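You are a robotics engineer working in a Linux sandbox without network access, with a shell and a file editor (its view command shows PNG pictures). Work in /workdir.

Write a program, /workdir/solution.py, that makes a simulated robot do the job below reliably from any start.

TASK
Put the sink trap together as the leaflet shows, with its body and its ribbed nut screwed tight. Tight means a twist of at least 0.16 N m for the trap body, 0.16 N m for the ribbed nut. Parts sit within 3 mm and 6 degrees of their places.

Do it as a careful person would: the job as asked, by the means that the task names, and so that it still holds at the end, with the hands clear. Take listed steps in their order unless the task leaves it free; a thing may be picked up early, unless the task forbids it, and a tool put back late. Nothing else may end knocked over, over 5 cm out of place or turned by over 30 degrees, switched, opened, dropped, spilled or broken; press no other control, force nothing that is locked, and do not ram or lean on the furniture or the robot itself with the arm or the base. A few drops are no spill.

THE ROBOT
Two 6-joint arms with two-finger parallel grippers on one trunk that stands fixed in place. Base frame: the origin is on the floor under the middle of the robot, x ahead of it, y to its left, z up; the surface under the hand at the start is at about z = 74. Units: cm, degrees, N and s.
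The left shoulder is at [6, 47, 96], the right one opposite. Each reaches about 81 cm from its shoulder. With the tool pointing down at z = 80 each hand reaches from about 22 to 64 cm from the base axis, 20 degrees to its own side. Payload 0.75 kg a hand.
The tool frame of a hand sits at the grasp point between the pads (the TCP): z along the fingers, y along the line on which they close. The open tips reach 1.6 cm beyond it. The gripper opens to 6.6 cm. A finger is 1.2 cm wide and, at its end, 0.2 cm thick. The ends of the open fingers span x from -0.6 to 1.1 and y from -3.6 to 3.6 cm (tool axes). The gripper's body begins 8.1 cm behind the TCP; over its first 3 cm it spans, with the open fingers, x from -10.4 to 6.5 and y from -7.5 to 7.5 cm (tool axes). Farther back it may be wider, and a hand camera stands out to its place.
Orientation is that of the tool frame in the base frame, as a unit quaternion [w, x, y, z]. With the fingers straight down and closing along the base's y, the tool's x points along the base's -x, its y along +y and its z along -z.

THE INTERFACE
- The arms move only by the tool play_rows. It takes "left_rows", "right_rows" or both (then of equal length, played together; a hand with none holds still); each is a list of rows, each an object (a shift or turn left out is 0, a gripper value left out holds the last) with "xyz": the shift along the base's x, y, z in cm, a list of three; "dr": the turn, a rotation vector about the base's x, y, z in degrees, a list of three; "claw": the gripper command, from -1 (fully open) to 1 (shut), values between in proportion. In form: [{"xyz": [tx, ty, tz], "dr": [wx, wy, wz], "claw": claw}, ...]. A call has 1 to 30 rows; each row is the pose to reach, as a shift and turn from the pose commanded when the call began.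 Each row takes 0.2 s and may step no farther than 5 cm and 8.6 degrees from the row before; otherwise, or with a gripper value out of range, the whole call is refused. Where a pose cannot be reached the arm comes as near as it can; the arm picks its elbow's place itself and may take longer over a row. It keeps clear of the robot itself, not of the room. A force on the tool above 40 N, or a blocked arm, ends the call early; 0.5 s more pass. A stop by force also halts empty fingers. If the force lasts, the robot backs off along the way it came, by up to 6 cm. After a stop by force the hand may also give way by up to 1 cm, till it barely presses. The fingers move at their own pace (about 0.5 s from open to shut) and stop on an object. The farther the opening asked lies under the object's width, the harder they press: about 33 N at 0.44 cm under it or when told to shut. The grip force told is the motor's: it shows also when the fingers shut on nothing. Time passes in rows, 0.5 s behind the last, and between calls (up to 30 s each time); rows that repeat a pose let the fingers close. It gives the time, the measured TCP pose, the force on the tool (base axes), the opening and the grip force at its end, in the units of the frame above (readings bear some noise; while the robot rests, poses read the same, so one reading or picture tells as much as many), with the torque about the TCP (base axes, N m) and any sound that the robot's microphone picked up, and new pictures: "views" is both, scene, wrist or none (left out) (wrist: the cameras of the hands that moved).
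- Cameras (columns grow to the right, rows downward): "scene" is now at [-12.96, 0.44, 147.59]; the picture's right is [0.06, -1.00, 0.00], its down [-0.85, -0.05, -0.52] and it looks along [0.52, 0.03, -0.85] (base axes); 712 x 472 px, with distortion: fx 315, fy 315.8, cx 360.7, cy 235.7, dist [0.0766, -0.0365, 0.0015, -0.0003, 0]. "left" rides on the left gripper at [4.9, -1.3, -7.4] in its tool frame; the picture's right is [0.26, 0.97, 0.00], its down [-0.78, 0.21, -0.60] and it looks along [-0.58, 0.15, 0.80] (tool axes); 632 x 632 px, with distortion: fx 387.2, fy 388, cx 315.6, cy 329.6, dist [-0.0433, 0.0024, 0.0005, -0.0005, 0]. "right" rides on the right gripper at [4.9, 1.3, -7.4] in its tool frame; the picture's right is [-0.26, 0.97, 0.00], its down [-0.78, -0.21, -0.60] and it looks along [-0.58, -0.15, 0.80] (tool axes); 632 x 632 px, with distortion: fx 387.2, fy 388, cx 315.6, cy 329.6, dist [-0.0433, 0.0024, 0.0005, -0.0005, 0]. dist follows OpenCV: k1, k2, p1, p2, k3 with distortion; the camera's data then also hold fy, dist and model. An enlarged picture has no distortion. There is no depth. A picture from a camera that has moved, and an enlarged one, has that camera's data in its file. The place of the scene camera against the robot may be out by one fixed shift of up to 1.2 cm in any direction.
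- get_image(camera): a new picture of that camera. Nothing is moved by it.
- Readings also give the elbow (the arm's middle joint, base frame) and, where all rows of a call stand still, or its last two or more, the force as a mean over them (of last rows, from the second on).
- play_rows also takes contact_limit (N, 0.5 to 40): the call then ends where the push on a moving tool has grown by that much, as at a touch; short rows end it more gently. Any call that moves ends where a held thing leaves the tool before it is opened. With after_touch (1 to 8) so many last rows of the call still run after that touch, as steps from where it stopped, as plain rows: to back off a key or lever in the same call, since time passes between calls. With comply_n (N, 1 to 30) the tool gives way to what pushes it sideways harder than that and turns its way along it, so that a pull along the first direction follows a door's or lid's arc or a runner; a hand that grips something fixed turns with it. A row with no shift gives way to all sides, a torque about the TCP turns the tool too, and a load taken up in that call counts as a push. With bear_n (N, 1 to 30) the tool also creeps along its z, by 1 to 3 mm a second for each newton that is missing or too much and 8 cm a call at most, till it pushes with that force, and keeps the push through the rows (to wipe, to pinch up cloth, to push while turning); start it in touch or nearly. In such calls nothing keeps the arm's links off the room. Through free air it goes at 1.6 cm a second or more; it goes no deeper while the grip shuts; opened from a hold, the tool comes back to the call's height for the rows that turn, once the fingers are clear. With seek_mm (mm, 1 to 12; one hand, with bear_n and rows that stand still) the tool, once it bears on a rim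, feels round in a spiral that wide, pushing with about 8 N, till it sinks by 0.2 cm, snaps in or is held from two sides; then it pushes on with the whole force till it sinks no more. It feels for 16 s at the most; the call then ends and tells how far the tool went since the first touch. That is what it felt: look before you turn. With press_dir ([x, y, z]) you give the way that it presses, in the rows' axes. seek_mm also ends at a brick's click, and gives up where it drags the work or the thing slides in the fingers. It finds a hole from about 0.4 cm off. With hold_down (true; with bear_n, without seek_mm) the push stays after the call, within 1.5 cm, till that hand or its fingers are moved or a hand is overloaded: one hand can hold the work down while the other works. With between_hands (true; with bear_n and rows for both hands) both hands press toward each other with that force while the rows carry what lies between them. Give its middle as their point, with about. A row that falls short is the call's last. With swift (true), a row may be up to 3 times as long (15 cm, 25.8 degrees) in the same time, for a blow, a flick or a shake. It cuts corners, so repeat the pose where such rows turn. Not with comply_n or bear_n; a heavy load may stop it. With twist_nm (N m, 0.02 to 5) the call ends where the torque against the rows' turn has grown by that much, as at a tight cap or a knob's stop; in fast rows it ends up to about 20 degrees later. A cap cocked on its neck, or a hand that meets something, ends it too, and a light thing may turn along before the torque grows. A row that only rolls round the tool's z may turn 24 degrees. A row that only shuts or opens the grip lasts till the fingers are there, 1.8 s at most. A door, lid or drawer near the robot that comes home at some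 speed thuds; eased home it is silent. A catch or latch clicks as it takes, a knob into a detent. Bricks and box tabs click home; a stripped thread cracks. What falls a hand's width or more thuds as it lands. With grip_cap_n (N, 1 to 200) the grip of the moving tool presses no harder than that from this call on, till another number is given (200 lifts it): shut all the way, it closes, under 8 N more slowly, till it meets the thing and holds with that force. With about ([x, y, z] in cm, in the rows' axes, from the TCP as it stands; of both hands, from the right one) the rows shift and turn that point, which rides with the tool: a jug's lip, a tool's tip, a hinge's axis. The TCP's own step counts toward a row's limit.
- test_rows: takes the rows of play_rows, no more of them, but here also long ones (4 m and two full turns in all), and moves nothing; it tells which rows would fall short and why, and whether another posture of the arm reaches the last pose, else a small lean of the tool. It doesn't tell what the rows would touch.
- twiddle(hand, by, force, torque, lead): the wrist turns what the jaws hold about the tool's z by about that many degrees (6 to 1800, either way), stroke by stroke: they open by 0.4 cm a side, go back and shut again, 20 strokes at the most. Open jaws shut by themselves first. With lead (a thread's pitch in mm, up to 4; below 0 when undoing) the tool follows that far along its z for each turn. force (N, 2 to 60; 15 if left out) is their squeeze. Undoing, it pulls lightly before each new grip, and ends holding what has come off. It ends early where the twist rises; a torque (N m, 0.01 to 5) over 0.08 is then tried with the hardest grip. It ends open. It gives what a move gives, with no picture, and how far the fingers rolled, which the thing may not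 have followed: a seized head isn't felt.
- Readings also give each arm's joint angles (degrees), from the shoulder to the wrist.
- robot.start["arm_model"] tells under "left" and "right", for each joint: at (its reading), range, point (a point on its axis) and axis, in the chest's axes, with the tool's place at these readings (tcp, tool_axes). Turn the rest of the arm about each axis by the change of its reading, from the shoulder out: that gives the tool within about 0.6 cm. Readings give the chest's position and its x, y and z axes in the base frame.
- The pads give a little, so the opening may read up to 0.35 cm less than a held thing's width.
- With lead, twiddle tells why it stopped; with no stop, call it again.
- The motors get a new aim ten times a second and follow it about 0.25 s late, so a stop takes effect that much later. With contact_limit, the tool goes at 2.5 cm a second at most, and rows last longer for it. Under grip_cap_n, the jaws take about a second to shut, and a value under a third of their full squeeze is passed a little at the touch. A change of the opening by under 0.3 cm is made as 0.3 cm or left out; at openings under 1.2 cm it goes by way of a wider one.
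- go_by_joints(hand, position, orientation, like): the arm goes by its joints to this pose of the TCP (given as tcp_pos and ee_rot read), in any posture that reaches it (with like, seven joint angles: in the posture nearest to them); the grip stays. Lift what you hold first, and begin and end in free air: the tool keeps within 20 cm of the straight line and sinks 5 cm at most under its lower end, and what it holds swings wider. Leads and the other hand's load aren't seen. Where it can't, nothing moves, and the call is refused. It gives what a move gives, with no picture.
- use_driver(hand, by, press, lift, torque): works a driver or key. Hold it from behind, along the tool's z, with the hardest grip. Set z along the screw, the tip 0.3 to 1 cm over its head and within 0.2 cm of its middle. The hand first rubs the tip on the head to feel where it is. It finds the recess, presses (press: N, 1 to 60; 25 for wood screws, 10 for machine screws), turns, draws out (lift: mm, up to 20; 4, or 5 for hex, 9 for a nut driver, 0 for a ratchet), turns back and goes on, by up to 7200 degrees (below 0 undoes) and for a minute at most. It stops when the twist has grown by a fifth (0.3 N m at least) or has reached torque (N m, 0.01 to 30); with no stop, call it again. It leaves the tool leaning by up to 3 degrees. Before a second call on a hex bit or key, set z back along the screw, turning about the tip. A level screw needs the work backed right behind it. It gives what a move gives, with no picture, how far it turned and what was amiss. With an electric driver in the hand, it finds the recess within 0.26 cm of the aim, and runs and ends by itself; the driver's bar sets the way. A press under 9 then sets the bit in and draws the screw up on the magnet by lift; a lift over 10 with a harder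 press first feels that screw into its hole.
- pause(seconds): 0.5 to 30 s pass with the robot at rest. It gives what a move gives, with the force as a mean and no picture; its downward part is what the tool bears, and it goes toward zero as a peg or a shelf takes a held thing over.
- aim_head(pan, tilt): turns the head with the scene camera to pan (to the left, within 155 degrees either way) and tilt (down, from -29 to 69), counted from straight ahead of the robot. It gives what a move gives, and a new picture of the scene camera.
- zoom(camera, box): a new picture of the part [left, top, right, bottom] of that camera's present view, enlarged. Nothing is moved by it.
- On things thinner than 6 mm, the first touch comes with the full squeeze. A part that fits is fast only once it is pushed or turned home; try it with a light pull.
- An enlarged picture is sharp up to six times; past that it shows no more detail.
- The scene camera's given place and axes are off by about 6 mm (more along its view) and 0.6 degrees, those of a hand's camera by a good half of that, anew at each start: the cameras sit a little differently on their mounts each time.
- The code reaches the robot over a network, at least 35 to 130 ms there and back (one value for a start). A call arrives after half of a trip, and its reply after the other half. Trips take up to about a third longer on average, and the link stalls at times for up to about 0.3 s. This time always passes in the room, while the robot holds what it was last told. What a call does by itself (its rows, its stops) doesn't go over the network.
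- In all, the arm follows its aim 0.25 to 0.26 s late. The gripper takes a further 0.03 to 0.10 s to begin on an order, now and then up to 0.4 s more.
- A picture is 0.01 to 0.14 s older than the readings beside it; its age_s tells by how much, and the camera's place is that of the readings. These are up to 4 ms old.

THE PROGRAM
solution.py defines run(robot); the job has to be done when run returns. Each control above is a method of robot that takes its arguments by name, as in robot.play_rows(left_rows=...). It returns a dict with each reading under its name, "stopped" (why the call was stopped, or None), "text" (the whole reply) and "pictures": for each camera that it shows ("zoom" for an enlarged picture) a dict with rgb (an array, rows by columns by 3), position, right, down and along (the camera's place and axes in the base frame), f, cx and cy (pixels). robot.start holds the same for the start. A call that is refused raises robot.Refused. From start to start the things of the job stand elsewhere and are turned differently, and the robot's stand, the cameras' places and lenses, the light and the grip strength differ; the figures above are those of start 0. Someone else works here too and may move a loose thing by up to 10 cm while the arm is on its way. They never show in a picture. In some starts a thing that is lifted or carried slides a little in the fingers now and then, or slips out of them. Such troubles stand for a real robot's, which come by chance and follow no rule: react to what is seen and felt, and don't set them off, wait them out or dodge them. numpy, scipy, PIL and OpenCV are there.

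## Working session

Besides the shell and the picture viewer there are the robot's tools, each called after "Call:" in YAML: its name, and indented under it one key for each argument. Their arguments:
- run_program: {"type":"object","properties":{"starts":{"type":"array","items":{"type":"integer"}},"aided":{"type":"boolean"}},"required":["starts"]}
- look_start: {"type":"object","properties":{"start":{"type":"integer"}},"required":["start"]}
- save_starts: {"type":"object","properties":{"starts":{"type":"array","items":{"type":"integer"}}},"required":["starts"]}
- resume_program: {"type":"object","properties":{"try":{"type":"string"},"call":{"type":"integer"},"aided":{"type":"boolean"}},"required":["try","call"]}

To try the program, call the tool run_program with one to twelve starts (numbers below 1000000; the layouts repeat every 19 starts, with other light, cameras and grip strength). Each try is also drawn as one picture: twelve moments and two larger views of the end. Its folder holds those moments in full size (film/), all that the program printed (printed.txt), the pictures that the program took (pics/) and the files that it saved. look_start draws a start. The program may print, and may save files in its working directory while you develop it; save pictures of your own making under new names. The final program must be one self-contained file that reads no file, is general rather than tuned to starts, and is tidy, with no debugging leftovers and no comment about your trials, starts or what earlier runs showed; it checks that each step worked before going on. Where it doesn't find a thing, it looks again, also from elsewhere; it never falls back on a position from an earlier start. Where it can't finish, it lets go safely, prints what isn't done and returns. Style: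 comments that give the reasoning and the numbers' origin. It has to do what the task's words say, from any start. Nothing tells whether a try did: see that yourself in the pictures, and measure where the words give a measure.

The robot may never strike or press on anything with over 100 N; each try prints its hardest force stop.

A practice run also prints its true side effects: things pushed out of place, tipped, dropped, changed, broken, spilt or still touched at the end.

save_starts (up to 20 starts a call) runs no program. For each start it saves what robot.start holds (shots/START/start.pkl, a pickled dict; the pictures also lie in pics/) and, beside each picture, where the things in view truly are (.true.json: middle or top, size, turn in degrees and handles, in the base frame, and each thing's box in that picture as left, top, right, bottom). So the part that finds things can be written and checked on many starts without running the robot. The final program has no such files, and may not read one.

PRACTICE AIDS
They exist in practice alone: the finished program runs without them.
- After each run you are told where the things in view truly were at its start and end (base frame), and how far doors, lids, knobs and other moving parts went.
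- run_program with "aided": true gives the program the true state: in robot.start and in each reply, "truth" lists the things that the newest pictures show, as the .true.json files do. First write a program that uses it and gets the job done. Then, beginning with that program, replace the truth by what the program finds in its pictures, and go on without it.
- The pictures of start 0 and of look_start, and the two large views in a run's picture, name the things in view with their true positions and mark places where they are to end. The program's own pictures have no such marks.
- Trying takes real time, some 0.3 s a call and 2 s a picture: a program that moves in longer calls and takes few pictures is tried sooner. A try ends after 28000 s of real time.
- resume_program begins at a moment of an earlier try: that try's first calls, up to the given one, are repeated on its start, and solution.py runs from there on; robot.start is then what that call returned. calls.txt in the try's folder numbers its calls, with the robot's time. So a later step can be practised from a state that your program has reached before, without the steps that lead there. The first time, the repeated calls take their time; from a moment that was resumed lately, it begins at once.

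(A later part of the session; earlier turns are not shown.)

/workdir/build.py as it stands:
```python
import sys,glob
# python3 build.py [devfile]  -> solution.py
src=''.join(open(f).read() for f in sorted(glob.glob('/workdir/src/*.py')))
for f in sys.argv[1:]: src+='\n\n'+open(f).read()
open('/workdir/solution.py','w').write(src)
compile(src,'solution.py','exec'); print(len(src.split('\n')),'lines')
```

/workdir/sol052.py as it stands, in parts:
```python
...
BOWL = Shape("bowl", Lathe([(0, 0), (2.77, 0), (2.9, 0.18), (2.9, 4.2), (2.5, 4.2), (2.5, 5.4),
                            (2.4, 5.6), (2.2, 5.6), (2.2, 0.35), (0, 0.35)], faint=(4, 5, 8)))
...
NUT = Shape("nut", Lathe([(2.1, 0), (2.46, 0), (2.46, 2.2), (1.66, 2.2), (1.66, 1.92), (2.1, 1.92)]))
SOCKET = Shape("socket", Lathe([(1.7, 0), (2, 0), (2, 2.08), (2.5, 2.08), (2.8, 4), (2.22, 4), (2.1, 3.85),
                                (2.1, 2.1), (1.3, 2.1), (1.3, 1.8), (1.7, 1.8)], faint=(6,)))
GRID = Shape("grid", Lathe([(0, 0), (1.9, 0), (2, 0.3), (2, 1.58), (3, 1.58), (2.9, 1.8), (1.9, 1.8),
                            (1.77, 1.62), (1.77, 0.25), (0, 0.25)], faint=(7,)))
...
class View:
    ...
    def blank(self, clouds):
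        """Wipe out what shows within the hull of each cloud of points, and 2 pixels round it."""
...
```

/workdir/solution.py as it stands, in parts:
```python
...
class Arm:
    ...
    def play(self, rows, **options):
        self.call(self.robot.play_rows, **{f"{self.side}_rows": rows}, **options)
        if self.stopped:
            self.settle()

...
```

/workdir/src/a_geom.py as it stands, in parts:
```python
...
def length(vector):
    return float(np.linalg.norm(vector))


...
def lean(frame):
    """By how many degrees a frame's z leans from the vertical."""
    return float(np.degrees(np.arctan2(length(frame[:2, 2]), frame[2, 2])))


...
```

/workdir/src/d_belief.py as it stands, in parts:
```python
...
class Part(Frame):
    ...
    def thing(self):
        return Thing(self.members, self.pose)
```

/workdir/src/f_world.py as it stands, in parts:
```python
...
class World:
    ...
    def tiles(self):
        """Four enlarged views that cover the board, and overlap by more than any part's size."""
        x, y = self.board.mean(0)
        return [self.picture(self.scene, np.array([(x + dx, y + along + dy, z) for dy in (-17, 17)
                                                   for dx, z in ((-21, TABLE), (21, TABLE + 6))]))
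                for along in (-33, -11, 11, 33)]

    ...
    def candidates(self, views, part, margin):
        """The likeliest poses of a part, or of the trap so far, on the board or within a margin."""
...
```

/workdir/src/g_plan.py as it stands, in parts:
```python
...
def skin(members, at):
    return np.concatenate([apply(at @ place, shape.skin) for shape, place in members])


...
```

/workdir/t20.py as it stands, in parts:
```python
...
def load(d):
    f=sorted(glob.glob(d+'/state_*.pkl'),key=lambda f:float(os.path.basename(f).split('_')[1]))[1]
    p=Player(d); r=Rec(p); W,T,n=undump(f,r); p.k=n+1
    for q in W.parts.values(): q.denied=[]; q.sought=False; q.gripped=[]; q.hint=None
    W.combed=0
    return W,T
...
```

```bash
cd /workdir && cat src/c_vision.py; sed -n 1,55p src/d_belief.py
```

```text
# ------------------------------------------------------------------------------------------
# Seeing: the outlines of known shapes are fitted to the edges of pictures.
# ------------------------------------------------------------------------------------------
MARGIN = 80     # the farthest that an outline is slid, in pixels of a shrunk picture


class View:
    """One picture, its camera and its edges."""

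    def __init__(self, picture):
        self.rgb = np.ascontiguousarray(picture["rgb"])
        self.height, self.width = self.rgb.shape[:2]
        axes = np.array([picture["right"], picture["down"], picture["along"]], float).T
        self.pose = pose(picture["position"], Rotation.from_matrix(axes).as_matrix())
        self.focal = np.array([picture["f"], picture.get("fy") or picture["f"]], float)
        self.centre = np.array([picture["cx"], picture["cy"]], float)
        self.dist = np.array(picture.get("dist", np.zeros(5)), float)
        self._edges, self._layers, self._open = {}, {}, np.ones((self.height, self.width), np.uint8)

    @property
    def place(self):
        return self.pose[:3, 3]

    def project(self, points):
        local = (np.atleast_2d(points) - self.place) @ self.pose[:3, :3]
        x, y = (local[:, :2] / np.maximum(local[:, 2:], 0.3)).T
        k1, k2, p1, p2, k3 = self.dist
        r2 = np.minimum(x * x + y * y, 2.5)     # the lens model folds back far outside the picture
        radial = 1 + r2 * (k1 + r2 * (k2 + r2 * k3))
        bent = np.stack([x * radial + 2 * p1 * x * y + p2 * (r2 + 2 * x * x),
                         y * radial + p1 * (r2 + 2 * y * y) + 2 * p2 * x * y], 1)
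        return bent * self.focal + self.centre

    def rays(self, pixels):
        flat = (np.atleast_2d(pixels) - self.centre) / self.focal
        flat = cv2.undistortPoints(flat.reshape(-1, 1, 2), np.eye(3), self.dist).reshape(-1, 2)
        return np.c_[flat, np.ones(len(flat))] @ self.pose[:3, :3].T

    def on_level(self, pixels, level):
        rays = self.rays(pixels)
        return self.place + rays * ((level - self.place[2]) / rays[:, 2:])

    def scale(self, point):
        """Pixels per cm at a point."""
        return self.focal[0] / max((point - self.place) @ self.pose[:3, 2], 1.0)

    def shows(self, pixels, margin=3):
        return np.all((pixels > margin) & (pixels < np.array([self.width, self.height]) - 1 - margin), 1)

    def off_middle(self, point):
        """How far from the picture's middle a point shows; 1 is the picture's rim."""
        return np.abs(2 * self.project(point)[0] / [self.width, self.height] - 1).max()

    def edges(self, shrink=1):
        """The colour gradient's tensor (xx, xy, yy), in units of the picture's own grain."""
        if shrink not in self._edges:
            # The logarithm makes an edge in the shade count like one in the light.
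            image = np.log(self.rgb.astype(np.float32) + 30)
            if shrink > 1:
                image = cv2.GaussianBlur(image, (0, 0), 0.4 * shrink)[::shrink, ::shrink]
            image = cv2.GaussianBlur(image, (0, 0), 0.9)
            dx, dy = cv2.Sobel(image, -1, 1, 0, scale=1 / 8), cv2.Sobel(image, -1, 0, 1, scale=1 / 8)
            tensor = np.stack([(dx * dx).mean(2), (dx * dy).mean(2), (dy * dy).mean(2)], 2)
            grain = max(3.0 * np.sqrt(np.median(tensor[..., 0] + tensor[..., 2])), 0.012)
            self._edges[shrink] = tensor / np.float32(grain ** 2)
        return self._edges[shrink]

    def layers(self, shrink, sharp):
        """How clear an edge each pixel has in each of twelve directions, with a blank margin.
        With sharp, only what stands out from the pixels beside it counts: in a shrunk picture,
        shading and soft shadows would drown the outline of a white part on the white table."""
        if (shrink, sharp) not in self._layers:
            first = 1 if sharp else shrink
            tensor, layers = self.edges(first) * self._open[::first, ::first, None], []
            for angle in np.arange(12) * np.pi / 12:
                strength = edge_strength(tensor, np.cos(angle), np.sin(angle)).astype(np.float32)
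                if sharp:
                    strength = 4 * np.maximum(strength - cv2.GaussianBlur(strength, (0, 0), 2.5), 0)
                    strength = cv2.dilate(strength, np.ones((shrink | 1, shrink | 1)))[::shrink, ::shrink]
                layers.append(np.pad(cv2.GaussianBlur(saturate(strength), (0, 0), 0.8), MARGIN))
            self._layers[shrink, sharp] = layers
        return self._layers[shrink, sharp]

    def blank(self, clouds):
        """Wipe out what shows within the hull of each cloud of points, and 2 pixels round it."""
        mask = np.ones((self.height, self.width), np.uint8)
        for cloud in clouds:
            ahead = cloud[(cloud - self.place) @ self.pose[:3, 2] > 1]
            if len(ahead) > 2:
                cv2.fillConvexPoly(mask, cv2.convexHull(self.project(ahead).round().astype(np.int32)), 0)
        self._open, self._layers = cv2.erode(mask, np.ones((5, 5), np.uint8)), {}

    def tints(self, points):
        """The colours at some points as brightness, red less blue and green, in logarithms, so
        that the light and the camera's cast cancel in the difference of two tints."""
        pixels = self.project(points)
        columns, rows = np.round(pixels[self.shows(pixels)]).astype(int).T
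        red, green, blue = colour = np.log(self.rgb[rows, columns] + 10.0).T
        return np.c_[colour.mean(0), red - blue, green - colour.mean(0)]

    def tint(self, points):
        tints = self.tints(points)
        return np.median(tints, 0) if len(tints) else np.full(3, np.inf)


def edge_strength(tensor, nx, ny):
    """The gradient across a line with this normal, less what runs along it (clutter has both)."""
    xx, xy, yy = tensor[..., 0], tensor[..., 1], tensor[..., 2]
    across = np.maximum(nx * nx * xx + 2 * nx * ny * xy + ny * ny * yy, 0)
    return np.maximum(np.sqrt(across) - 1.5 * np.sqrt(np.maximum(xx + yy - across, 0)), 0)


def saturate(strength):
    return strength ** 2 / (strength ** 2 + 1)


class Thing:
    """Shapes that move as one, at a pose."""

    def __init__(self, members, at):
        self.members = members
        self.shape = members[0][0]
        self.pose = at.copy()
        self.match = self.seen = 0.0        # the share of its visible outline on edges; its length
        self.least_match = 0.0              # that share among the edges that run the worst way
        self.evidence = None                # the normal equations of the last fit

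    @property
    def middle(self):
        return apply(self.pose, self.shape.middle)

    def solids(self):
        return [(solid, self.pose @ at @ solid.frame) for shape, at in self.members
                for solid in shape.solids]

    def motion_to(self, other):
        """The shift of its middle and the turn that would bring it to another pose."""
        return np.r_[apply(other, self.shape.middle) - self.middle,
                     turn_of(other[:3, :3] @ self.pose[:3, :3].T)]

    def may_hide(self, eye, other):
        """Do the balls round the two overlap as seen from eye?"""
        sights = [apply(thing.pose, thing.shape.centre) - eye for thing in (self, other)]
        spans = [np.arcsin(min(1.0, max(shape.size + length(at[:3, 3]) for shape, at in thing.members)
                               / length(sight))) for thing, sight in zip((self, other), sights)]
        return max(spans) > 1.5 or np.arccos(np.clip(unit(sights[0]) @ unit(sights[1]), -1, 1)) < sum(spans)

    def visible(self, view, points, others):
        """Which of its points are in the picture and hidden neither by itself nor by others."""
        keep = view.shows(view.project(points)) & ((points - view.place) @ view.pose[:3, 2] > 1)
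        for solid, at in [solid for thing in (self, *others) for solid in thing.solids()]:
            back = inverse(at)
            keep[keep] = ~solid.hides(apply(back, view.place), apply(back, points[keep]))
        return keep

    def face(self, view, others=()):
        """The points of its first shape's surface that show."""
        points = apply(self.pose, self.shape.skin)
        return points[self.visible(view, points, others)]

    def outline(self, view, others=(), spacing=7.0):
        """Visible edge points: in space, in the picture, their normals there, their weights."""
        step = max(spacing / view.scale(self.middle), 0.08)
        found = []
        for solid, at in self.solids():
            points, tangents, weights = solid.edges(apply(inverse(at), view.place), step)
            found.append((apply(at, points), tangents @ at[:3, :3].T, weights))
        points, tangents, weights = (np.concatenate(column) for column in zip(*found))
        keep = self.visible(view, points, others)
        points, tangents, weights = points[keep], tangents[keep], weights[keep]
        pixels = view.project(points)
        along = view.project(points + 0.01 * tangents) - pixels
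        size = np.maximum(np.linalg.norm(along, axis=1), 1e-9)
        normals = np.stack([-along[:, 1], along[:, 0]], 1) / size[:, None]
        # Points that crowd in the picture, where an edge runs away from the camera, count less.
        weights = weights * np.minimum(size / (0.01 * view.scale(self.middle)), 1.0) * step
        return points, pixels, normals, weights


def nearest_edges(view, pixels, normals, reach):
    """For each point the offset along its normal to the likeliest edge, and how clear that is."""
    shrink = 1 if reach < 7 else 2 if reach < 16 else 4
    half = int(np.ceil(2.2 * reach / shrink)) + 1
    offsets = np.arange(-half, half + 1, dtype=np.float32)
    tensor = 0
    for slide in (-1.5, 0, 1.5):        # three parallel probes average out the grain
        start = pixels / shrink + slide * normals[:, ::-1] * [1, -1]
        grid = (start[:, None] + offsets[None, :, None] * normals[:, None]).astype(np.float32)
        tensor = tensor + cv2.remap(view.edges(shrink), grid, None, cv2.INTER_LINEAR) / 3
    strength = edge_strength(tensor, normals[:, :1], normals[:, 1:])
    before, here, after = strength[:, :-2], strength[:, 1:-1], strength[:, 2:]
    fine = np.clip(0.5 * (before - after) / np.minimum(before - 2 * here + after, -1e-6), -0.5, 0.5)
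    where = (offsets[1:-1] + fine) * shrink
    merit = ((here >= before) & (here > after)) * saturate(here) * np.exp(-0.5 * (where / reach) ** 2)
    best = np.argmax(merit * (1 + here) ** 0.25, 1)
    rows = np.arange(len(best))
    return where[rows, best], merit[rows, best]


def slide_search(view, thing, others, reach, rough=False):
    """The three best shifts across the view, up to reach cm, that lay the outline on edges.
    Pixels of 0.7 mm resolve the thinnest rims; those of 1.7 mm forgive a rough guess."""
    scale = view.scale(thing.middle)
    shrink = int(max(1, round(scale * (0.17 if rough else 0.07))))
    _, pixels, normals, weights = thing.outline(view, others, spacing=4.0 * shrink)
    if len(pixels) < 8:
        return []
    span = min(int(np.ceil(reach * scale / shrink)), MARGIN - 1)
    layers = view.layers(shrink, sharp=rough)
    bins = np.round(np.arctan2(normals[:, 1], normals[:, 0]) / (np.pi / 12)).astype(int) % 12
    total = np.zeros((2 * span + 1, 2 * span + 1), np.float32)
    for (u, v), k, weight in zip(np.round(pixels / shrink).astype(int) + MARGIN - span, bins, weights):
        total += np.float32(weight) * layers[k][v:v + 2 * span + 1, u:u + 2 * span + 1]
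    # Print, as on the leaflet, gives some edge to any outline anywhere; that much doesn't count.
    total = (total - rough * total.mean()) / weights.sum()
    peaks = np.argwhere(total >= cv2.dilate(total, np.ones((5, 5))))
    peaks = peaks[np.argsort(-total[tuple(peaks.T)])[:3]]
    middle = view.project(thing.middle)[0]
    distance = length(thing.middle - view.place)
    result = []
    for row, column in peaks:
        ray = unit(view.rays(middle + np.array([column - span, row - span]) * shrink)[0])
        # The view is turned, not shifted, onto the edges: that keeps the outline's shape.
        result.append((float(total[row, column]),
                       about(view.place, swing((thing.middle - view.place) / distance, ray))))
    return result


def outline_slope(view, middle, points, pixels, normals):
    """By how many pixels each point of an outline moves outward with a shift and a turn."""
    slope = np.stack([((view.project(points + 0.01 * axis) - pixels) * normals).sum(1)
                      for axis in np.eye(3)], 1) / 0.01
    return np.c_[slope, np.radians(np.cross(points - middle, slope))]


def settle(view, thing, others, expected, doubt, reaches=(0.2, 0.12, 0.07, 0.04, 0.03)):
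    """Gauss-Newton steps that pull the outline onto the edges within reach (cm), against a spring
    toward the expected pose that is as soft as the doubt (a covariance) about it."""
    stiffness = np.linalg.inv(doubt)
    thing.match = thing.seen = 0.0
    for reach in reaches:
        middle = thing.middle
        points, pixels, normals, weights = thing.outline(view, others)
        if len(points) < 8:
            return
        scale = view.scale(middle)
        misses, merits = nearest_edges(view, pixels, normals, max(reach * scale, 1.0))
        # An edge is good to about 0.1 mm plus half a pixel, anew along each cm of outline.
        noise = 0.01 * scale + 0.5
        rows, misses = outline_slope(view, middle, points, pixels, normals) / noise, misses / noise
        robust = weights * merits
        for width in (4.0, 2.0, 1.2, 1.2):
            normal, pull = rows.T @ (rows * robust[:, None]), rows.T @ (robust * misses)
            step = np.linalg.solve(normal + stiffness, pull + stiffness @ thing.motion_to(expected))
            robust = weights * merits / (1 + ((misses - rows @ step) / (width * max(1, reach / 0.05))) ** 2)
        thing.pose = about(middle, step[3:], step[:3]) @ thing.pose
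        thing.evidence = normal, pull - normal @ step
    _, pixels, normals, weights = thing.outline(view, others)
    if len(pixels) >= 8:
        merits = nearest_edges(view, pixels, normals, 0.02 * scale + 0.7)[1]
        thing.seen, thing.match = weights.sum(), weights @ merits / weights.sum()
        ways = weights * (normals @ [np.cos(np.arange(8) * np.pi / 8), np.sin(np.arange(8) * np.pi / 8)]).T ** 4
        thing.least_match = (ways @ merits / (ways.sum(1) + 1e-9)).min()


def locate(view, thing, others, doubt):
    """Find a thing near its pose: slide a few likely outlines over the view, settle the best."""
    expected, middle = thing.pose, thing.middle
    sight = unit(middle - view.place)
    across = np.eye(3) - np.outer(sight, sight)
    reach = 2 * np.sqrt(np.linalg.eigvalsh(across @ doubt[:3, :3] @ across)[-1])
    others = [other for other in others if other.may_hide(view.place, thing)]
    points, pixels, normals, _ = thing.outline(view, others)
    if len(points) < 8:
        return
    # The ways in which the doubt changes the outline's form by more than 0.6 mm are tried out.
    rows = outline_slope(view, middle, points, pixels, normals)
    rows = (rows - normals @ np.linalg.lstsq(normals, rows, rcond=None)[0]) / view.scale(middle)
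    root = np.linalg.cholesky(doubt)
    sizes, ways = np.linalg.eigh(root.T @ rows.T @ rows @ root / len(rows))
    found = []
    for motion in [np.zeros(6)] + [share * root @ way for size, way in zip(sizes, ways.T)
                                   if size > 0.06 ** 2 for share in (-0.8, 0.8)]:
        thing.pose = about(middle, motion[3:], motion[:3]) @ expected
        found += [(merit, move @ thing.pose) for merit, move in slide_search(view, thing, others, reach)]
    found.sort(key=lambda entry: -entry[0])
    best = (0.0, 0.0, expected, None)
    for start in [start for merit, start in found[:4] if merit > 0.7 * found[0][0]] + [expected]:
        thing.pose = start
        settle(view, thing, others, expected, doubt)
        if thing.match > best[0]:
            best = (thing.match, thing.seen, thing.pose, thing.evidence)
    thing.match, thing.seen, thing.pose, thing.evidence = best


# ------------------------------------------------------------------------------------------
# Knowing: one Kalman filter holds the errors of the arms and cameras and the parts' poses.
# ------------------------------------------------------------------------------------------
class Belief:
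    """The joint covariance of items that have six numbers each and can be nudged."""

    def __init__(self):
        self.items = []
        self.cov = np.zeros((0, 0))

    def add(self, item, spread):
        item.slot = slice(len(self.cov), len(self.cov) + 6)
        self.items.append(item)
        self.cov = np.pad(self.cov, (0, 6))
        self.loosen(item, spread)
        return item

    def loosen(self, item, spread, hinge=None):
        """Add doubt; that of a frame's turn is about the hinge, a point in its carrier's frame."""
        root = np.diag(spread * np.ones(6))
        if hinge is not None:
            root[:3, 3:] = np.radians(np.cross(root[3:, 3:], apply(item.local, item.pivot) - hinge)).T
        self.cov[item.slot, item.slot] += root @ root.T

    def forget(self, item, spread, hinge=None):
        self.cov[item.slot] = self.cov[:, item.slot] = 0
        self.loosen(item, spread, hinge)

    def nudge(self, change):
        for item in self.items:
            item.nudge(change[item.slot])

    def copy(self):
        return self.cov.copy(), [dict(vars(item)) for item in self.items]

    def revert(self, copy):
        self.cov = copy[0].copy()
        for item, state in zip(self.items, copy[1]):
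            vars(item).update(state)


class Angles:
    """One number for each joint of an arm."""

    def __init__(self, value=0.0):
        self.value = np.full(6, value)

    def nudge(self, change):
        self.value = self.value + change


class Frame:
    """A pose in the base frame or, with a carrier, in that arm's tool frame.  Its six numbers
```

```bash
cd /workdir && OMP_NUM_THREADS=1 timeout 570 python3 t23.py '050*' '049*' '055*' 2>&1 | cut -c1-200
```

```text
049_start48 27s scale 10.7 bow 75 bas 43 sea 80 bod 51 pip 57 was 55 nut 73 soc 67 gri 73 sto 68 []
049_start49 27s scale 10.3 bow 77 bas 58 sea 83 bod 44 pip 58 was 60 nut 74 soc 69 gri 61 sto 74 []
049_start50 27s scale 10.7 bow 74 bas 57 sea 78 bod 57 pip 60 was 52 nut 76 soc 70 gri 67 sto 76 []
049_start51 26s scale 10.8 bow 77 bas 61 sea 86 bod 58 pip 63 was 62 nut 71 soc 70 gri 64 sto 65 []
049_start55 26s scale 10.3 bow 73 bas 55 sea 80 bod 63 pip 55 was 48 nut 75 soc 66 gri 65 sto 69 []
049_start58 26s scale 10.3 bow 75 bas 48 sea 77 bod 69 pip 59 was 56 nut 76 soc 65 gri 52 sto 77 []
049_start59 26s scale 10.7 bow 81 bas 58 sea 89 bod 50 pip 61 was 70 nut 71 soc 72 gri 62 sto 80 []
049_start60 26s scale 10.6 bow 74 bas 57 sea 91 bod 58 pip 66 was 56 nut 63 soc 67 gri 66 sto 71 []
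049_start63 25s scale 10.7 bow 69 bas 63 sea 84 bod 71 pip 62 was 59 nut 69 soc 73 gri 64 sto 74 []
049_start64 25s scale 10.3 bow 75 bas 63 sea 87 bod 48 pip 62 was 52 nut 75 soc 71 gri 65 sto 73 []
049_start68 25s scale 10.4 bow 76 bas 58 sea 86 bod 43 pip 51 was 57 nut 76 soc 72 gri 60 sto 75 []
049_start76 25s scale 10.4 bow 73 bas 61 sea 83 bod 69 pip 59 was 58 nut 74 soc 59 gri 66 sto 75 []
050_start12 27s scale 10.7 bow 78 bas 56 sea 81 bod 59 pip 58 was 57 nut 71 soc 68 gri 67 sto 78 []
050_start26 38s scale 10.5 bow 65 bas 56 sea 80 **bod 37 pip 60 was 52 nut 67 soc 64 gri 56 sto 68 [('body', array([50.9 , 37.66, 77.8 ]))]
050_start30 37s scale 10.4 bow 67 bas 60 sea 85 **bod 36 pip 62 was 59 nut 71 soc 69 gri 53 sto 74 [('body', array([54.07, 29.9 , 77.75]))]
050_start50 26s scale 10.7 bow 76 bas 59 sea 80 bod 57 pip 56 was 53 nut 76 soc 69 gri 70 sto 72 []
050_start64 26s scale 10.4 bow 74 bas 63 sea 83 bod 48 pip 61 was 63 nut 74 soc 71 gri 68 sto 77 []
050_start68 26s scale 10.4 bow 78 bas 58 sea 85 bod 42 pip 52 was 53 nut 76 soc 72 gri 60 sto 77 []
050_start78 28s scale 10.7 bow 75 bas 55 sea 86 bod 53 pip 61 was 67 nut 71 soc 63 gri 60 sto 77 []
050_start80 28s scale 10.5 bow 75 bas 55 sea 79 bod 52 pip 58 was 55 nut 54 soc 72 gri 58 sto 70 []
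050_start83 28s scale 10.5 bow 79 bas 65 sea 82 bod 46 pip 76 was 60 nut 77 soc 71 gri 63 sto 77 []
050_start85 28s scale 10.8 bow 73 bas 56 sea 86 bod 46 pip 66 was 62 nut 73 soc 71 gri 59 sto 66 []
050_start87 28s scale 10.4 bow 80 bas 54 sea 88 bod 49 pip 61 was 59 nut 73 soc 73 gri 61 sto 70 []
050_start91 29s scale 10.7 bow 71 bas 54 sea 81 bod 56 pip 69 was 55 nut 62 soc 68 gri 63 sto 73 []
55_start200 28s scale 10.8 bow 76 bas 60 sea 90 bod 61 pip 61 was 64 nut 76 soc 70 gri 70 sto 72 []
55_start201 28s scale 10.3 bow 76 bas 56 sea 77 bod 44 pip 64 was 52 nut 75 soc 70 gri 63 sto 72 []
55_start202 28s scale 10.9 bow 72 bas 65 sea 81 bod 55 pip 58 was 63 nut 74 soc 72 gri 66 sto 79 []
55_start203 28s scale 10.8 bow 77 bas 59 sea 88 bod 60 pip 62 was 60 nut 68 soc 70 gri 65 sto 69 []
55_start204 28s scale 10.4 bow 81 bas 57 sea 80 bod 57 pip 55 was 55 nut 75 soc 65 gri 42 sto 67 []
55_start205 28s scale 10.6 bow 77 bas 57 sea 89 bod 57 pip 64 was 61 nut 63 soc 67 gri 63 sto 75 []
55_start206 28s scale 11.5 bow 71 bas 53 sea 81 bod 74 pip 62 was 61 nut 64 soc 63 gri 51 sto 74 []
55_start207 27s scale 10.3 bow 78 bas 59 sea 83 bod 66 pip 61 was 42 nut 74 soc 70 gri 69 sto 74 []
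55_start208 28s scale 10.7 bow 77 bas 55 sea 87 bod 67 pip 76 was 58 nut 73 soc 68 gri 64 sto 74 []
55_start209 27s scale 10.4 bow 74 bas 58 sea 79 bod 62 pip 54 was 59 nut 69 soc 57 gri 59 sto 66 []
55_start210 27s scale 10.3 bow 66 bas 55 sea 80 bod 56 pip 57 **was 39 nut 75 soc 61 gri 49 sto 73 [('washer', array([ 29.39, -13.43,  75.65]))]
55_start211 26s scale 10.6 bow 76 bas 54 sea 89 bod 48 pip 58 was 67 nut 68 soc 67 gri 62 sto 78 []
```

```bash
cd /workdir && cat > t44.py <<'E'
from t20 import *
from multiprocessing import Pool
def one(d):
    try: W,T=load(d); views=W.tiles()
    except BaseException as e: return d+' skip'
    out=[]
    for s in (BOWL,NUT,SOCKET,GRID):
        part=W.parts[s]; true=part.thing().middle; part.found=False
        [v.blank([skin(o.members,o.pose) for o in W.parts.values() if o.found]) for v in views]
        f=list(W.candidates(views,part,2.0)); part.found=True
        up=max([m for m,_,t,_ in f if lean(t.pose)<30 and length(t.middle-true)<2]+[0]); inv=max([m for m,_,t,_ in f if lean(t.pose)>150]+[0])
        out.append('%s %.0f/%.0f'%(s.name,100*up,100*inv))
    return d[-9:]+' '+' '.join(out)
with Pool(2) as p:
    for l in p.imap(one,sorted(glob.glob('runs/055*')+glob.glob('runs/050*'))): print(l,flush=True)
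E
OMP_NUM_THREADS=1 timeout 570 python3 t44.py
```

```text
0_start12 bowl 78/48 nut 71/34 socket 68/19 grid 67/39
0_start26 bowl 65/38 nut 67/24 socket 64/17 grid 56/35
0_start30 bowl 67/42 nut 71/33 socket 69/15 grid 53/22
0_start50 bowl 76/48 nut 76/33 socket 69/16 grid 70/40
0_start64 bowl 74/58 nut 74/32 socket 71/21 grid 68/46
0_start68 bowl 78/50 nut 76/34 socket 72/21 grid 60/40
0_start78 bowl 75/45 nut 71/31 socket 63/14 grid 60/36
0_start80 bowl 75/46 nut 54/21 socket 72/19 grid 58/37
0_start83 bowl 79/49 nut 77/36 socket 71/21 grid 63/44
0_start85 bowl 73/45 nut 73/35 socket 71/17 grid 59/37
0_start87 bowl 80/53 nut 73/34 socket 73/21 grid 61/47
0_start91 bowl 71/47 nut 69/31 socket 68/21 grid 63/41
_start200 bowl 76/41 nut 76/38 socket 70/20 grid 70/43
_start201 bowl 76/49 nut 75/33 socket 70/20 grid 63/46
_start202 bowl 72/44 nut 74/34 socket 72/17 grid 66/39
_start203 bowl 77/48 nut 68/33 socket 70/19 grid 65/41
_start204 bowl 81/57 nut 75/36 socket 65/20 grid 60/31
_start205 bowl 77/44 nut 69/35 socket 67/18 grid 63/37
_start206 bowl 71/34 nut 64/34 socket 63/13 grid 51/29
_start207 bowl 78/57 nut 74/35 socket 70/28 grid 69/47
_start208 bowl 77/51 nut 73/36 socket 68/13 grid 64/22
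_start209 bowl 74/45 nut 69/31 socket 60/17 grid 59/39
_start210 bowl 66/42 nut 75/32 socket 61/17 grid 49/29
_start211 bowl 76/43 nut 68/32 socket 67/14 grid 62/25
```

```bash
cd /workdir && python3 - <<'E'
s=open('src/a_geom.py').read()
doc='''"""Put the sink trap together: bowl, basket, seal, body (screwed), pipe, washer, nut (screwed),
socket, grid and stopper, in the leaflet's order.

The joints read several degrees off, and the fits have half a millimetre of play.  So the outlines of
the parts are fitted to the pictures, and one Kalman filter learns from these fits both where the parts
are and how the arms and cameras err.  One hand works while the other watches from the side.  Each step
is checked by sight; after a mishap the hands are cleared, all is looked at anew, and it is tried again.
"""
'''
open('src/a_geom.py','w').write(doc+s)
E
python3 build.py && awk 'length>120' solution.py && cp solution.py sol071.py && rm -rf src_bak_071 && cp -r src src_bak_071
```

```text
2235 lines
```

Call:
run_program:
  starts: [124,125,126,127,128,129,130,131,132,133,134,135]

```text
start 124: the program ran to its end; ended at 1274 s after 691 calls; force stops 0; side effects: none; picture: runs/071_start124/film.png
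truly, at the start (base frame, cm): dirt basket middle [58.6, 24.2, 78.2], turned -91.0 degrees; trap seal middle [34.5, 11.5, 75.8], turned -90.0 degrees; inlet pipe middle [53.3, 3.0, 79.0], turned -91.0 degrees; pipe washer middle [34.5, -18.5, 75.9], turned -90.0 degrees; waste socket middle [35.5, -41.2, 76.8], turned 149.0 degrees; waste grid middle [34.7, -29.8, 75.7], turned 110.0 degrees; waste stopper middle [49.2, -10.9, 76.4], turned -34.0 degrees; trap body middle [34.1, 25.7, 77.4], turned 136.0 degrees; ribbed nut middle [33.9, -5.3, 75.9], turned -17.0 degrees; trap bowl middle [47.0, -3.5, 77.6], turned -90.0 degrees; prep board middle [43.0, -3.5, 74.8], turned -90.0 degrees
truly, at the end (base frame, cm): trap seal middle [39.0, 3.8, 79.2], turned -140.0 degrees; inlet pipe middle [39.1, 3.8, 89.4], turned -122.0 degrees; waste socket middle [39.1, 3.8, 93.9], turned 47.0 degrees; waste grid middle [39.1, 3.8, 95.2], turned -12.0 degrees; waste stopper middle [39.1, 3.8, 96.2], turned -13.0 degrees; trap body middle [39.5, 2.5, 83.4], turned -70.0 degrees; ribbed nut middle [39.0, 3.8, 87.3], turned -42.0 degrees
To fit the stopper: the stopper isn't where it was.
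The trap is together; the twists read 0.40 N m at the body, 0.36 N m at the nut.

start 125: the program ran to its end; ended at 1273 s after 695 calls; force stops 0; side effects: none; picture: runs/071_start125/film.png
truly, at the start (base frame, cm): dirt basket middle [30.4, 18.8, 78.2], turned 14.0 degrees; trap seal middle [29.5, 11.5, 75.8], turned -90.0 degrees; inlet pipe middle [45.9, 7.8, 79.0], turned 69.0 degrees; pipe washer middle [29.5, -18.5, 75.9], turned -90.0 degrees; waste socket middle [45.2, -11.8, 76.8], turned 132.0 degrees; waste grid middle [34.3, -1.3, 75.7], turned 8.0 degrees; waste stopper middle [41.4, -22.5, 76.4], turned -151.0 degrees; trap body middle [55.7, 29.9, 77.2], turned 23.0 degrees; ribbed nut middle [35.0, -31.3, 75.9], turned -108.0 degrees; trap bowl middle [42.0, -3.5, 77.6], turned -90.0 degrees; prep board middle [38.0, -3.5, 74.8], turned -90.0 degrees
truly, at the end (base frame, cm): inlet pipe middle [24.8, -12.5, 89.4], turned -73.0 degrees; pipe washer middle [24.9, -12.4, 87.7], turned 168.0 degrees; waste socket middle [24.9, -12.5, 93.9], turned 142.0 degrees; waste grid middle [24.9, -12.4, 95.2], turned -8.0 degrees; waste stopper middle [24.8, -12.4, 96.2], turned 39.0 degrees; trap body middle [25.3, -11.1, 83.4], turned 71.0 degrees; ribbed nut middle [24.9, -12.4, 87.3], turned -53.0 degrees; trap bowl middle [24.9, -12.4, 77.6], turned 53.0 degrees
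The trap is together; the twists read 0.34 N m at the body, 0.36 N m at the nut.

start 126: the program ran to its end; ended at 1203 s after 686 calls; force stops 0; side effects: none; picture: runs/071_start126/film.png
truly, at the start (base frame, cm): dirt basket middle [57.5, 32.8, 78.2], turned 48.0 degrees; trap seal middle [34.5, 16.5, 75.8], turned -90.0 degrees; inlet pipe middle [54.4, 11.7, 79.0], turned 135.0 degrees; pipe washer middle [34.5, -13.5, 75.9], turned -90.0 degrees; waste socket middle [48.8, -8.8, 76.8], turned 100.0 degrees; waste grid middle [43.2, -40.6, 75.7], turned -14.0 degrees; waste stopper middle [35.7, -20.7, 76.4], turned 91.0 degrees; trap body middle [45.3, 23.2, 77.4], turned 86.0 degrees; ribbed nut middle [48.0, -31.0, 75.9], turned 5.0 degrees; trap bowl middle [47.0, 1.5, 77.6], turned -90.0 degrees; prep board middle [43.0, 1.5, 74.8], turned -90.0 degrees; leaflet middle [74.2, 5.0, 87.3], turned -86.0 degrees
truly, at the end (base frame, cm): trap seal middle [29.9, -2.7, 79.2], turned 124.0 degrees; inlet pipe middle [29.9, -2.6, 89.4], turned 72.0 degrees; waste socket middle [29.9, -2.6, 93.9], turned 108.0 degrees; waste grid middle [29.8, -2.7, 95.2], turned -108.0 degrees; waste stopper middle [29.8, -2.7, 96.2], turned -109.0 degrees; trap body middle [28.7, -1.9, 83.4], turned 147.0 degrees; ribbed nut middle [29.9, -2.6, 87.3], turned 167.0 degrees
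To fit the socket: the socket isn't where it was.
The trap is together; the twists read 0.32 N m at the body, 0.44 N m at the nut.

start 127: the program ran to its end; ended at 1239 s after 686 calls; force stops 0; side effects: none; picture: runs/071_start127/film.png
truly, at the start (base frame, cm): dirt basket middle [44.4, 20.1, 78.2], turned 1.0 degrees; trap seal middle [34.5, 11.5, 75.8], turned -90.0 degrees; inlet pipe middle [51.9, 5.1, 79.0], turned 87.0 degrees; pipe washer middle [34.5, -18.5, 75.9], turned -90.0 degrees; waste socket middle [38.2, -28.2, 76.8], turned 23.0 degrees; waste grid middle [45.7, -37.4, 75.7], turned 106.0 degrees; waste stopper middle [55.9, -29.8, 76.4], turned -95.0 degrees; trap body middle [48.1, 29.6, 77.4], turned 66.0 degrees; ribbed nut middle [38.8, -8.7, 75.9], turned 110.0 degrees; trap bowl middle [47.0, -3.5, 77.6], turned -90.0 degrees; prep board middle [43.0, -3.5, 74.8], turned -90.0 degrees; leaflet middle [70.6, -8.6, 87.3], turned -92.0 degrees
truly, at the end (base frame, cm): trap seal middle [30.6, 1.5, 79.2], turned -149.0 degrees; inlet pipe middle [30.6, 1.5, 89.4], turned 58.0 degrees; waste socket middle [30.5, 1.5, 93.9], turned -144.0 degrees; waste grid middle [30.5, 1.5, 95.2], turned -60.0 degrees; waste stopper middle [30.5, 1.5, 96.2], turned -28.0 degrees; trap body middle [29.3, 0.8, 83.4], turned -151.0 degrees; ribbed nut middle [30.5, 1.5, 87.3], turned 109.0 degrees
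To fit the stopper: the stopper isn't where it was.
The trap is together; the twists read 0.35 N m at the body, 0.32 N m at the nut.

start 128: the program ran to its end; ended at 1346 s after 787 calls; force stops 0; side effects: none; picture: runs/071_start128/film.png
truly, at the start (base frame, cm): dirt basket middle [40.5, 35.4, 78.2], turned 158.0 degrees; trap seal middle [29.5, 16.5, 75.8], turned -90.0 degrees; inlet pipe middle [42.3, 9.0, 79.0], turned 36.0 degrees; pipe washer middle [29.5, -13.5, 75.9], turned -90.0 degrees; waste socket middle [49.8, -2.9, 76.8], turned 9.0 degrees; waste grid middle [50.9, 8.2, 75.7], turned -179.0 degrees; waste stopper middle [32.7, -40.0, 76.4], turned 39.0 degrees; trap body middle [38.7, 22.7, 77.4], turned -139.0 degrees; ribbed nut middle [38.7, -16.5, 75.9], turned 70.0 degrees; trap bowl middle [42.0, 1.5, 77.6], turned -90.0 degrees; prep board middle [38.0, 1.5, 74.8], turned -90.0 degrees; leaflet middle [67.2, -0.2, 87.3], turned -94.0 degrees
truly, at the end (base frame, cm): dirt basket middle [25.5, -4.0, 78.6], turned -126.0 degrees; trap seal middle [25.6, -3.8, 79.2], turned -175.0 degrees; inlet pipe middle [25.6, -3.9, 89.4], turned -32.0 degrees; waste socket middle [25.6, -4.0, 93.9], turned 38.0 degrees; waste grid middle [25.6, -4.0, 95.2], turned 166.0 degrees; waste stopper middle [25.6, -4.1, 96.2], turned -125.0 degrees; trap body middle [24.2, -4.4, 83.4], turned -159.0 degrees; ribbed nut middle [25.6, -3.9, 87.3], turned -93.0 degrees
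To fit the seal: the seal doesn't go over the bowl.
The trap is together; the twists read 0.53 N m at the body, 0.52 N m at the nut.

start 129: the program ran to its end; ended at 1213 s after 709 calls; force stops 0; side effects: none; picture: runs/071_start129/film.png
truly, at the start (base frame, cm): dirt basket middle [31.0, 16.2, 78.2], turned -174.0 degrees; trap seal middle [34.5, 6.5, 75.8], turned -90.0 degrees; inlet pipe middle [57.2, 26.0, 79.0], turned -11.0 degrees; pipe washer middle [34.5, -23.5, 75.9], turned -90.0 degrees; waste socket middle [54.7, -19.9, 76.8], turned -40.0 degrees; waste grid middle [46.0, -31.7, 75.7], turned 103.0 degrees; waste stopper middle [41.5, -23.2, 76.4], turned 154.0 degrees; trap body middle [53.8, 14.1, 77.4], turned -36.0 degrees; ribbed nut middle [54.2, -6.2, 75.9], turned 15.0 degrees; trap bowl middle [47.0, -8.5, 77.6], turned -90.0 degrees; prep board middle [43.0, -8.5, 74.8], turned -90.0 degrees; leaflet middle [71.3, -3.4, 87.3], turned -89.0 degrees
truly, at the end (base frame, cm): inlet pipe middle [30.3, -6.0, 89.4], turned -114.0 degrees; waste socket middle [30.3, -6.0, 93.9], turned -7.0 degrees; waste grid middle [30.2, -6.0, 95.2], turned -8.0 degrees; waste stopper middle [30.2, -6.0, 96.2], turned 27.0 degrees; trap body middle [30.1, -7.4, 83.4], turned -97.0 degrees; ribbed nut middle [30.3, -6.0, 87.3], turned -24.0 degrees; trap bowl middle [30.3, -6.0, 77.6], turned 9.0 degrees; sugar pot middle [45.5, 66.7, 76.6], turned -125.0 degrees
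The trap is together; the twists read 0.37 N m at the body, 0.38 N m at the nut.

start 130: the program ran to its end; ended at 1229 s after 702 calls; force stops 0; side effects: none; picture: runs/071_start130/film.png
truly, at the start (base frame, cm): dirt basket middle [45.6, 31.3, 78.2], turned 41.0 degrees; trap seal middle [44.5, 16.5, 75.8], turned -90.0 degrees; inlet pipe middle [67.5, 34.6, 79.0], turned 130.0 degrees; pipe washer middle [44.5, -13.5, 75.9], turned -90.0 degrees; waste socket middle [44.9, -31.9, 76.8], turned 170.0 degrees; waste grid middle [62.1, -11.5, 75.7], turned -23.0 degrees; waste stopper middle [51.6, -19.5, 76.4], turned 52.0 degrees; trap body middle [56.5, 21.8, 77.4], turned 16.0 degrees; ribbed nut middle [43.7, -3.2, 75.9], turned 165.0 degrees; prep board middle [53.0, 1.5, 74.8], turned -90.0 degrees; trap bowl middle [57.0, 1.5, 77.6], turned -90.0 degrees
truly, at the end (base frame, cm): trap seal middle [39.1, 7.1, 79.2], turned 98.0 degrees; inlet pipe middle [39.1, 7.1, 89.4], turned -22.0 degrees; waste socket middle [39.1, 7.0, 93.9], turned 71.0 degrees; waste grid middle [39.1, 7.0, 95.2], turned -5.0 degrees; waste stopper middle [39.1, 7.0, 96.2], turned 73.0 degrees; trap body middle [37.9, 7.9, 83.4], turned 143.0 degrees; ribbed nut middle [39.1, 7.0, 87.3], turned 23.0 degrees; trap bowl middle [39.1, 7.0, 77.6], turned -168.0 degrees
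The trap is together; the twists read 0.36 N m at the body, 0.40 N m at the nut.

start 131: the program ran to its end; ended at 1209 s after 671 calls; force stops 0; side effects: none; picture: runs/071_start131/film.png
truly, at the start (base frame, cm): dirt basket middle [49.2, 38.2, 78.2], turned 81.0 degrees; trap seal middle [29.5, 16.5, 75.8], turned -90.0 degrees; inlet pipe middle [37.1, 35.7, 79.0], turned 60.0 degrees; pipe washer middle [29.5, -13.5, 75.9], turned -90.0 degrees; waste socket middle [28.7, -7.2, 76.8], turned 8.0 degrees; waste grid middle [40.9, -18.1, 75.7], turned 150.0 degrees; waste stopper middle [41.9, -32.5, 76.4], turned 41.0 degrees; trap body middle [41.2, 20.7, 77.4], turned -33.0 degrees; ribbed nut middle [29.3, -32.8, 75.9], turned 65.0 degrees; trap bowl middle [42.0, 1.5, 77.6], turned -90.0 degrees; prep board middle [38.0, 1.5, 74.8], turned -90.0 degrees; leaflet middle [67.8, 9.0, 87.3], turned -91.0 degrees
truly, at the end (base frame, cm): dirt basket middle [25.7, 5.5, 78.6], turned -25.0 degrees; inlet pipe middle [25.6, 5.5, 89.4], turned 132.0 degrees; waste socket middle [25.7, 5.5, 93.9], turned -131.0 degrees; waste grid middle [25.7, 5.5, 95.2], turned 29.0 degrees; waste stopper middle [25.7, 5.6, 96.2], turned -128.0 degrees; trap body middle [26.7, 6.5, 83.4], turned 43.0 degrees; ribbed nut middle [25.6, 5.5, 87.3], turned -55.0 degrees; trap bowl middle [25.6, 5.5, 77.6], turned -121.0 degrees
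The trap is together; the twists read 0.35 N m at the body, 0.38 N m at the nut.

start 132: the program ran to its end; ended at 1188 s after 666 calls; force stops 0; side effects: none; picture: runs/071_start132/film.png
truly, at the start (base frame, cm): dirt basket middle [39.2, 34.9, 78.2], turned -110.0 degrees; trap seal middle [34.5, 11.5, 75.8], turned -90.0 degrees; inlet pipe middle [38.9, 2.1, 79.0], turned -39.0 degrees; pipe washer middle [34.5, -18.5, 75.9], turned -90.0 degrees; waste socket middle [45.3, 10.1, 76.8], turned -109.0 degrees; waste grid middle [50.2, -40.5, 75.7], turned -171.0 degrees; waste stopper middle [36.9, -34.7, 76.4], turned -90.0 degrees; trap body middle [44.0, 22.2, 77.4], turned 13.0 degrees; ribbed nut middle [47.5, -21.4, 75.9], turned 7.0 degrees; trap bowl middle [47.0, -3.5, 77.6], turned -90.0 degrees; prep board middle [43.0, -3.5, 74.8], turned -90.0 degrees; leaflet middle [73.3, 4.1, 87.3], turned -85.0 degrees
truly, at the end (base frame, cm): dirt basket middle [30.7, -5.7, 78.6], turned -76.0 degrees; inlet pipe middle [30.7, -5.8, 89.4], turned -62.0 degrees; waste socket middle [30.6, -5.8, 93.9], turned -133.0 degrees; waste grid middle [30.6, -5.8, 95.2], turned 92.0 degrees; waste stopper middle [30.5, -5.9, 96.2], turned 171.0 degrees; trap body middle [32.1, -6.0, 83.4], turned -9.0 degrees; ribbed nut middle [30.7, -5.8, 87.3], turned -18.0 degrees; trap bowl middle [30.7, -5.8, 77.6], turned -141.0 degrees
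The trap is together; the twists read 0.36 N m at the body, 0.43 N m at the nut.

start 133: the program ran to its end; ended at 1179 s after 663 calls; force stops 0; side effects: none; picture: runs/071_start133/film.png
truly, at the start (base frame, cm): dirt basket middle [37.0, 23.5, 78.2], turned -110.0 degrees; trap seal middle [29.5, 11.5, 75.8], turned -90.0 degrees; inlet pipe middle [50.6, 2.9, 79.0], turned 33.0 degrees; pipe washer middle [29.5, -18.5, 75.9], turned -90.0 degrees; waste socket middle [49.8, -4.6, 76.8], turned 69.0 degrees; waste grid middle [39.1, -20.7, 75.7], turned 122.0 degrees; waste stopper middle [40.8, -41.9, 76.4], turned 60.0 degrees; trap body middle [37.2, 7.7, 77.4], turned -85.0 degrees; ribbed nut middle [48.6, -31.0, 75.9], turned 177.0 degrees; trap bowl middle [42.0, -3.5, 77.6], turned -90.0 degrees; prep board middle [38.0, -3.5, 74.8], turned -90.0 degrees; leaflet middle [67.9, 5.2, 87.3], turned -92.0 degrees
truly, at the end (base frame, cm): inlet pipe middle [25.2, -4.2, 89.4], turned 3.0 degrees; pipe washer middle [25.2, -4.2, 87.7], turned -92.0 degrees; waste socket middle [25.2, -4.2, 93.9], turned 97.0 degrees; waste grid middle [25.2, -4.1, 95.2], turned -49.0 degrees; waste stopper middle [25.2, -4.1, 96.2], turned -30.0 degrees; trap body middle [24.6, -3.0, 83.4], turned 117.0 degrees; ribbed nut middle [25.2, -4.2, 87.3], turned 17.0 degrees; trap bowl middle [25.2, -4.2, 77.6], turned 132.0 degrees
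The trap is together; the twists read 0.42 N m at the body, 0.34 N m at the nut.

start 134: the program ran to its end; ended at 1187 s after 662 calls; force stops 0; side effects: none; picture: runs/071_start134/film.png
truly, at the start (base frame, cm): dirt basket middle [45.5, 9.1, 78.2], turned 125.0 degrees; trap seal middle [29.5, 16.5, 75.8], turned -90.0 degrees; inlet pipe middle [51.0, 40.2, 79.0], turned 58.0 degrees; pipe washer middle [29.5, -13.5, 75.9], turned -90.0 degrees; waste socket middle [52.3, -27.9, 76.8], turned -42.0 degrees; waste grid middle [30.1, 0.6, 75.7], turned -37.0 degrees; waste stopper middle [30.3, -20.6, 76.4], turned 95.0 degrees; trap body middle [49.1, 17.2, 77.4], turned 6.0 degrees; ribbed nut middle [28.4, -29.5, 75.9], turned 14.0 degrees; trap bowl middle [42.0, 1.5, 77.6], turned -90.0 degrees; prep board middle [38.0, 1.5, 74.8], turned -90.0 degrees; leaflet middle [68.3, 0.2, 87.3], turned -98.0 degrees
truly, at the end (base frame, cm): dirt basket middle [39.3, -3.1, 78.6], turned 12.0 degrees; inlet pipe middle [39.4, -3.1, 89.4], turned -7.0 degrees; waste socket middle [39.3, -3.1, 93.9], turned -3.0 degrees; waste grid middle [39.3, -3.0, 95.2], turned -9.0 degrees; waste stopper middle [39.4, -3.1, 96.2], turned -122.0 degrees; trap body middle [37.9, -3.3, 83.4], turned -171.0 degrees; ribbed nut middle [39.3, -3.1, 87.3], turned 161.0 degrees
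The trap is together; the twists read 0.45 N m at the body, 0.38 N m at the nut.

start 135: the program ran to its end; ended at 1194 s after 690 calls; force stops 0; side effects: none; picture: runs/071_start135/film.png
truly, at the start (base frame, cm): dirt basket middle [39.8, 22.8, 78.2], turned 151.0 degrees; trap seal middle [34.5, 6.5, 75.8], turned -90.0 degrees; inlet pipe middle [56.2, -3.0, 79.0], turned -78.0 degrees; pipe washer middle [34.5, -23.5, 75.9], turned -90.0 degrees; waste socket middle [42.4, -47.5, 76.8], turned -65.0 degrees; waste grid middle [55.4, -38.7, 75.7], turned 102.0 degrees; waste stopper middle [35.2, -14.9, 76.4], turned -168.0 degrees; trap body middle [56.4, 21.6, 77.4], turned -147.0 degrees; ribbed nut middle [43.8, -38.8, 75.9], turned 164.0 degrees; trap bowl middle [47.0, -8.5, 77.6], turned -90.0 degrees; prep board middle [43.0, -8.5, 74.8], turned -90.0 degrees; leaflet middle [70.8, -16.8, 87.3], turned -91.0 degrees
truly, at the end (base frame, cm): dirt basket middle [30.4, -5.4, 78.6], turned -150.0 degrees; inlet pipe middle [30.3, -5.4, 89.4], turned -92.0 degrees; waste socket middle [30.4, -5.4, 93.9], turned 145.0 degrees; waste grid middle [30.4, -5.5, 95.2], turned 134.0 degrees; waste stopper middle [30.4, -5.4, 96.2], turned 72.0 degrees; trap body middle [29.0, -4.7, 83.4], turned 153.0 degrees; ribbed nut middle [30.3, -5.4, 87.3], turned -67.0 degrees; trap bowl middle [30.3, -5.4, 77.6], turned -174.0 degrees; sugar pot middle [45.5, 66.7, 76.6], turned -125.0 degrees
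The trap is together; the twists read 0.33 N m at the body, 0.38 N m at the nut.
```

```bash
cd /workdir; cat chk.py; python3 chk.py 071 0 12; grep -l -i -E "crack|thud" runs/071*/calls.txt runs/071*/printed.txt
```

```text
# chk.py BATCH first last : for each run, the last close-up before each survey
import sys,glob,json,os,cv2,numpy as np
rows=[]
for d in sorted(glob.glob('runs/%s_start*'%sys.argv[1]))[int(sys.argv[2]):int(sys.argv[3])]:
    fs=sorted(glob.glob(d+'/pics/*.png'),key=lambda f:int(os.path.basename(f).split('_')[0]))
    sc=[json.load(open(f[:-3]+'json'))['position'][2]>140 and 'zoom' in f for f in fs]
    idx=[i-1 for i in range(1,len(fs)-3) if all(sc[i:i+4]) and not sc[i-1] and 'zoom' in fs[i-1]]+[len(fs)-1]
    ims=[cv2.resize(cv2.imread(fs[i]),(150,150),interpolation=cv2.INTER_AREA) for i in idx][-14:]
    cv2.putText(ims[0],d.split('start')[1],(3,14),0,0.5,(0,255,255),1)
    rows.append(np.hstack(ims+[np.zeros((150,150,3),np.uint8)]*(14-len(ims))))
cv2.imwrite('v/m.png',np.vstack(rows))
```

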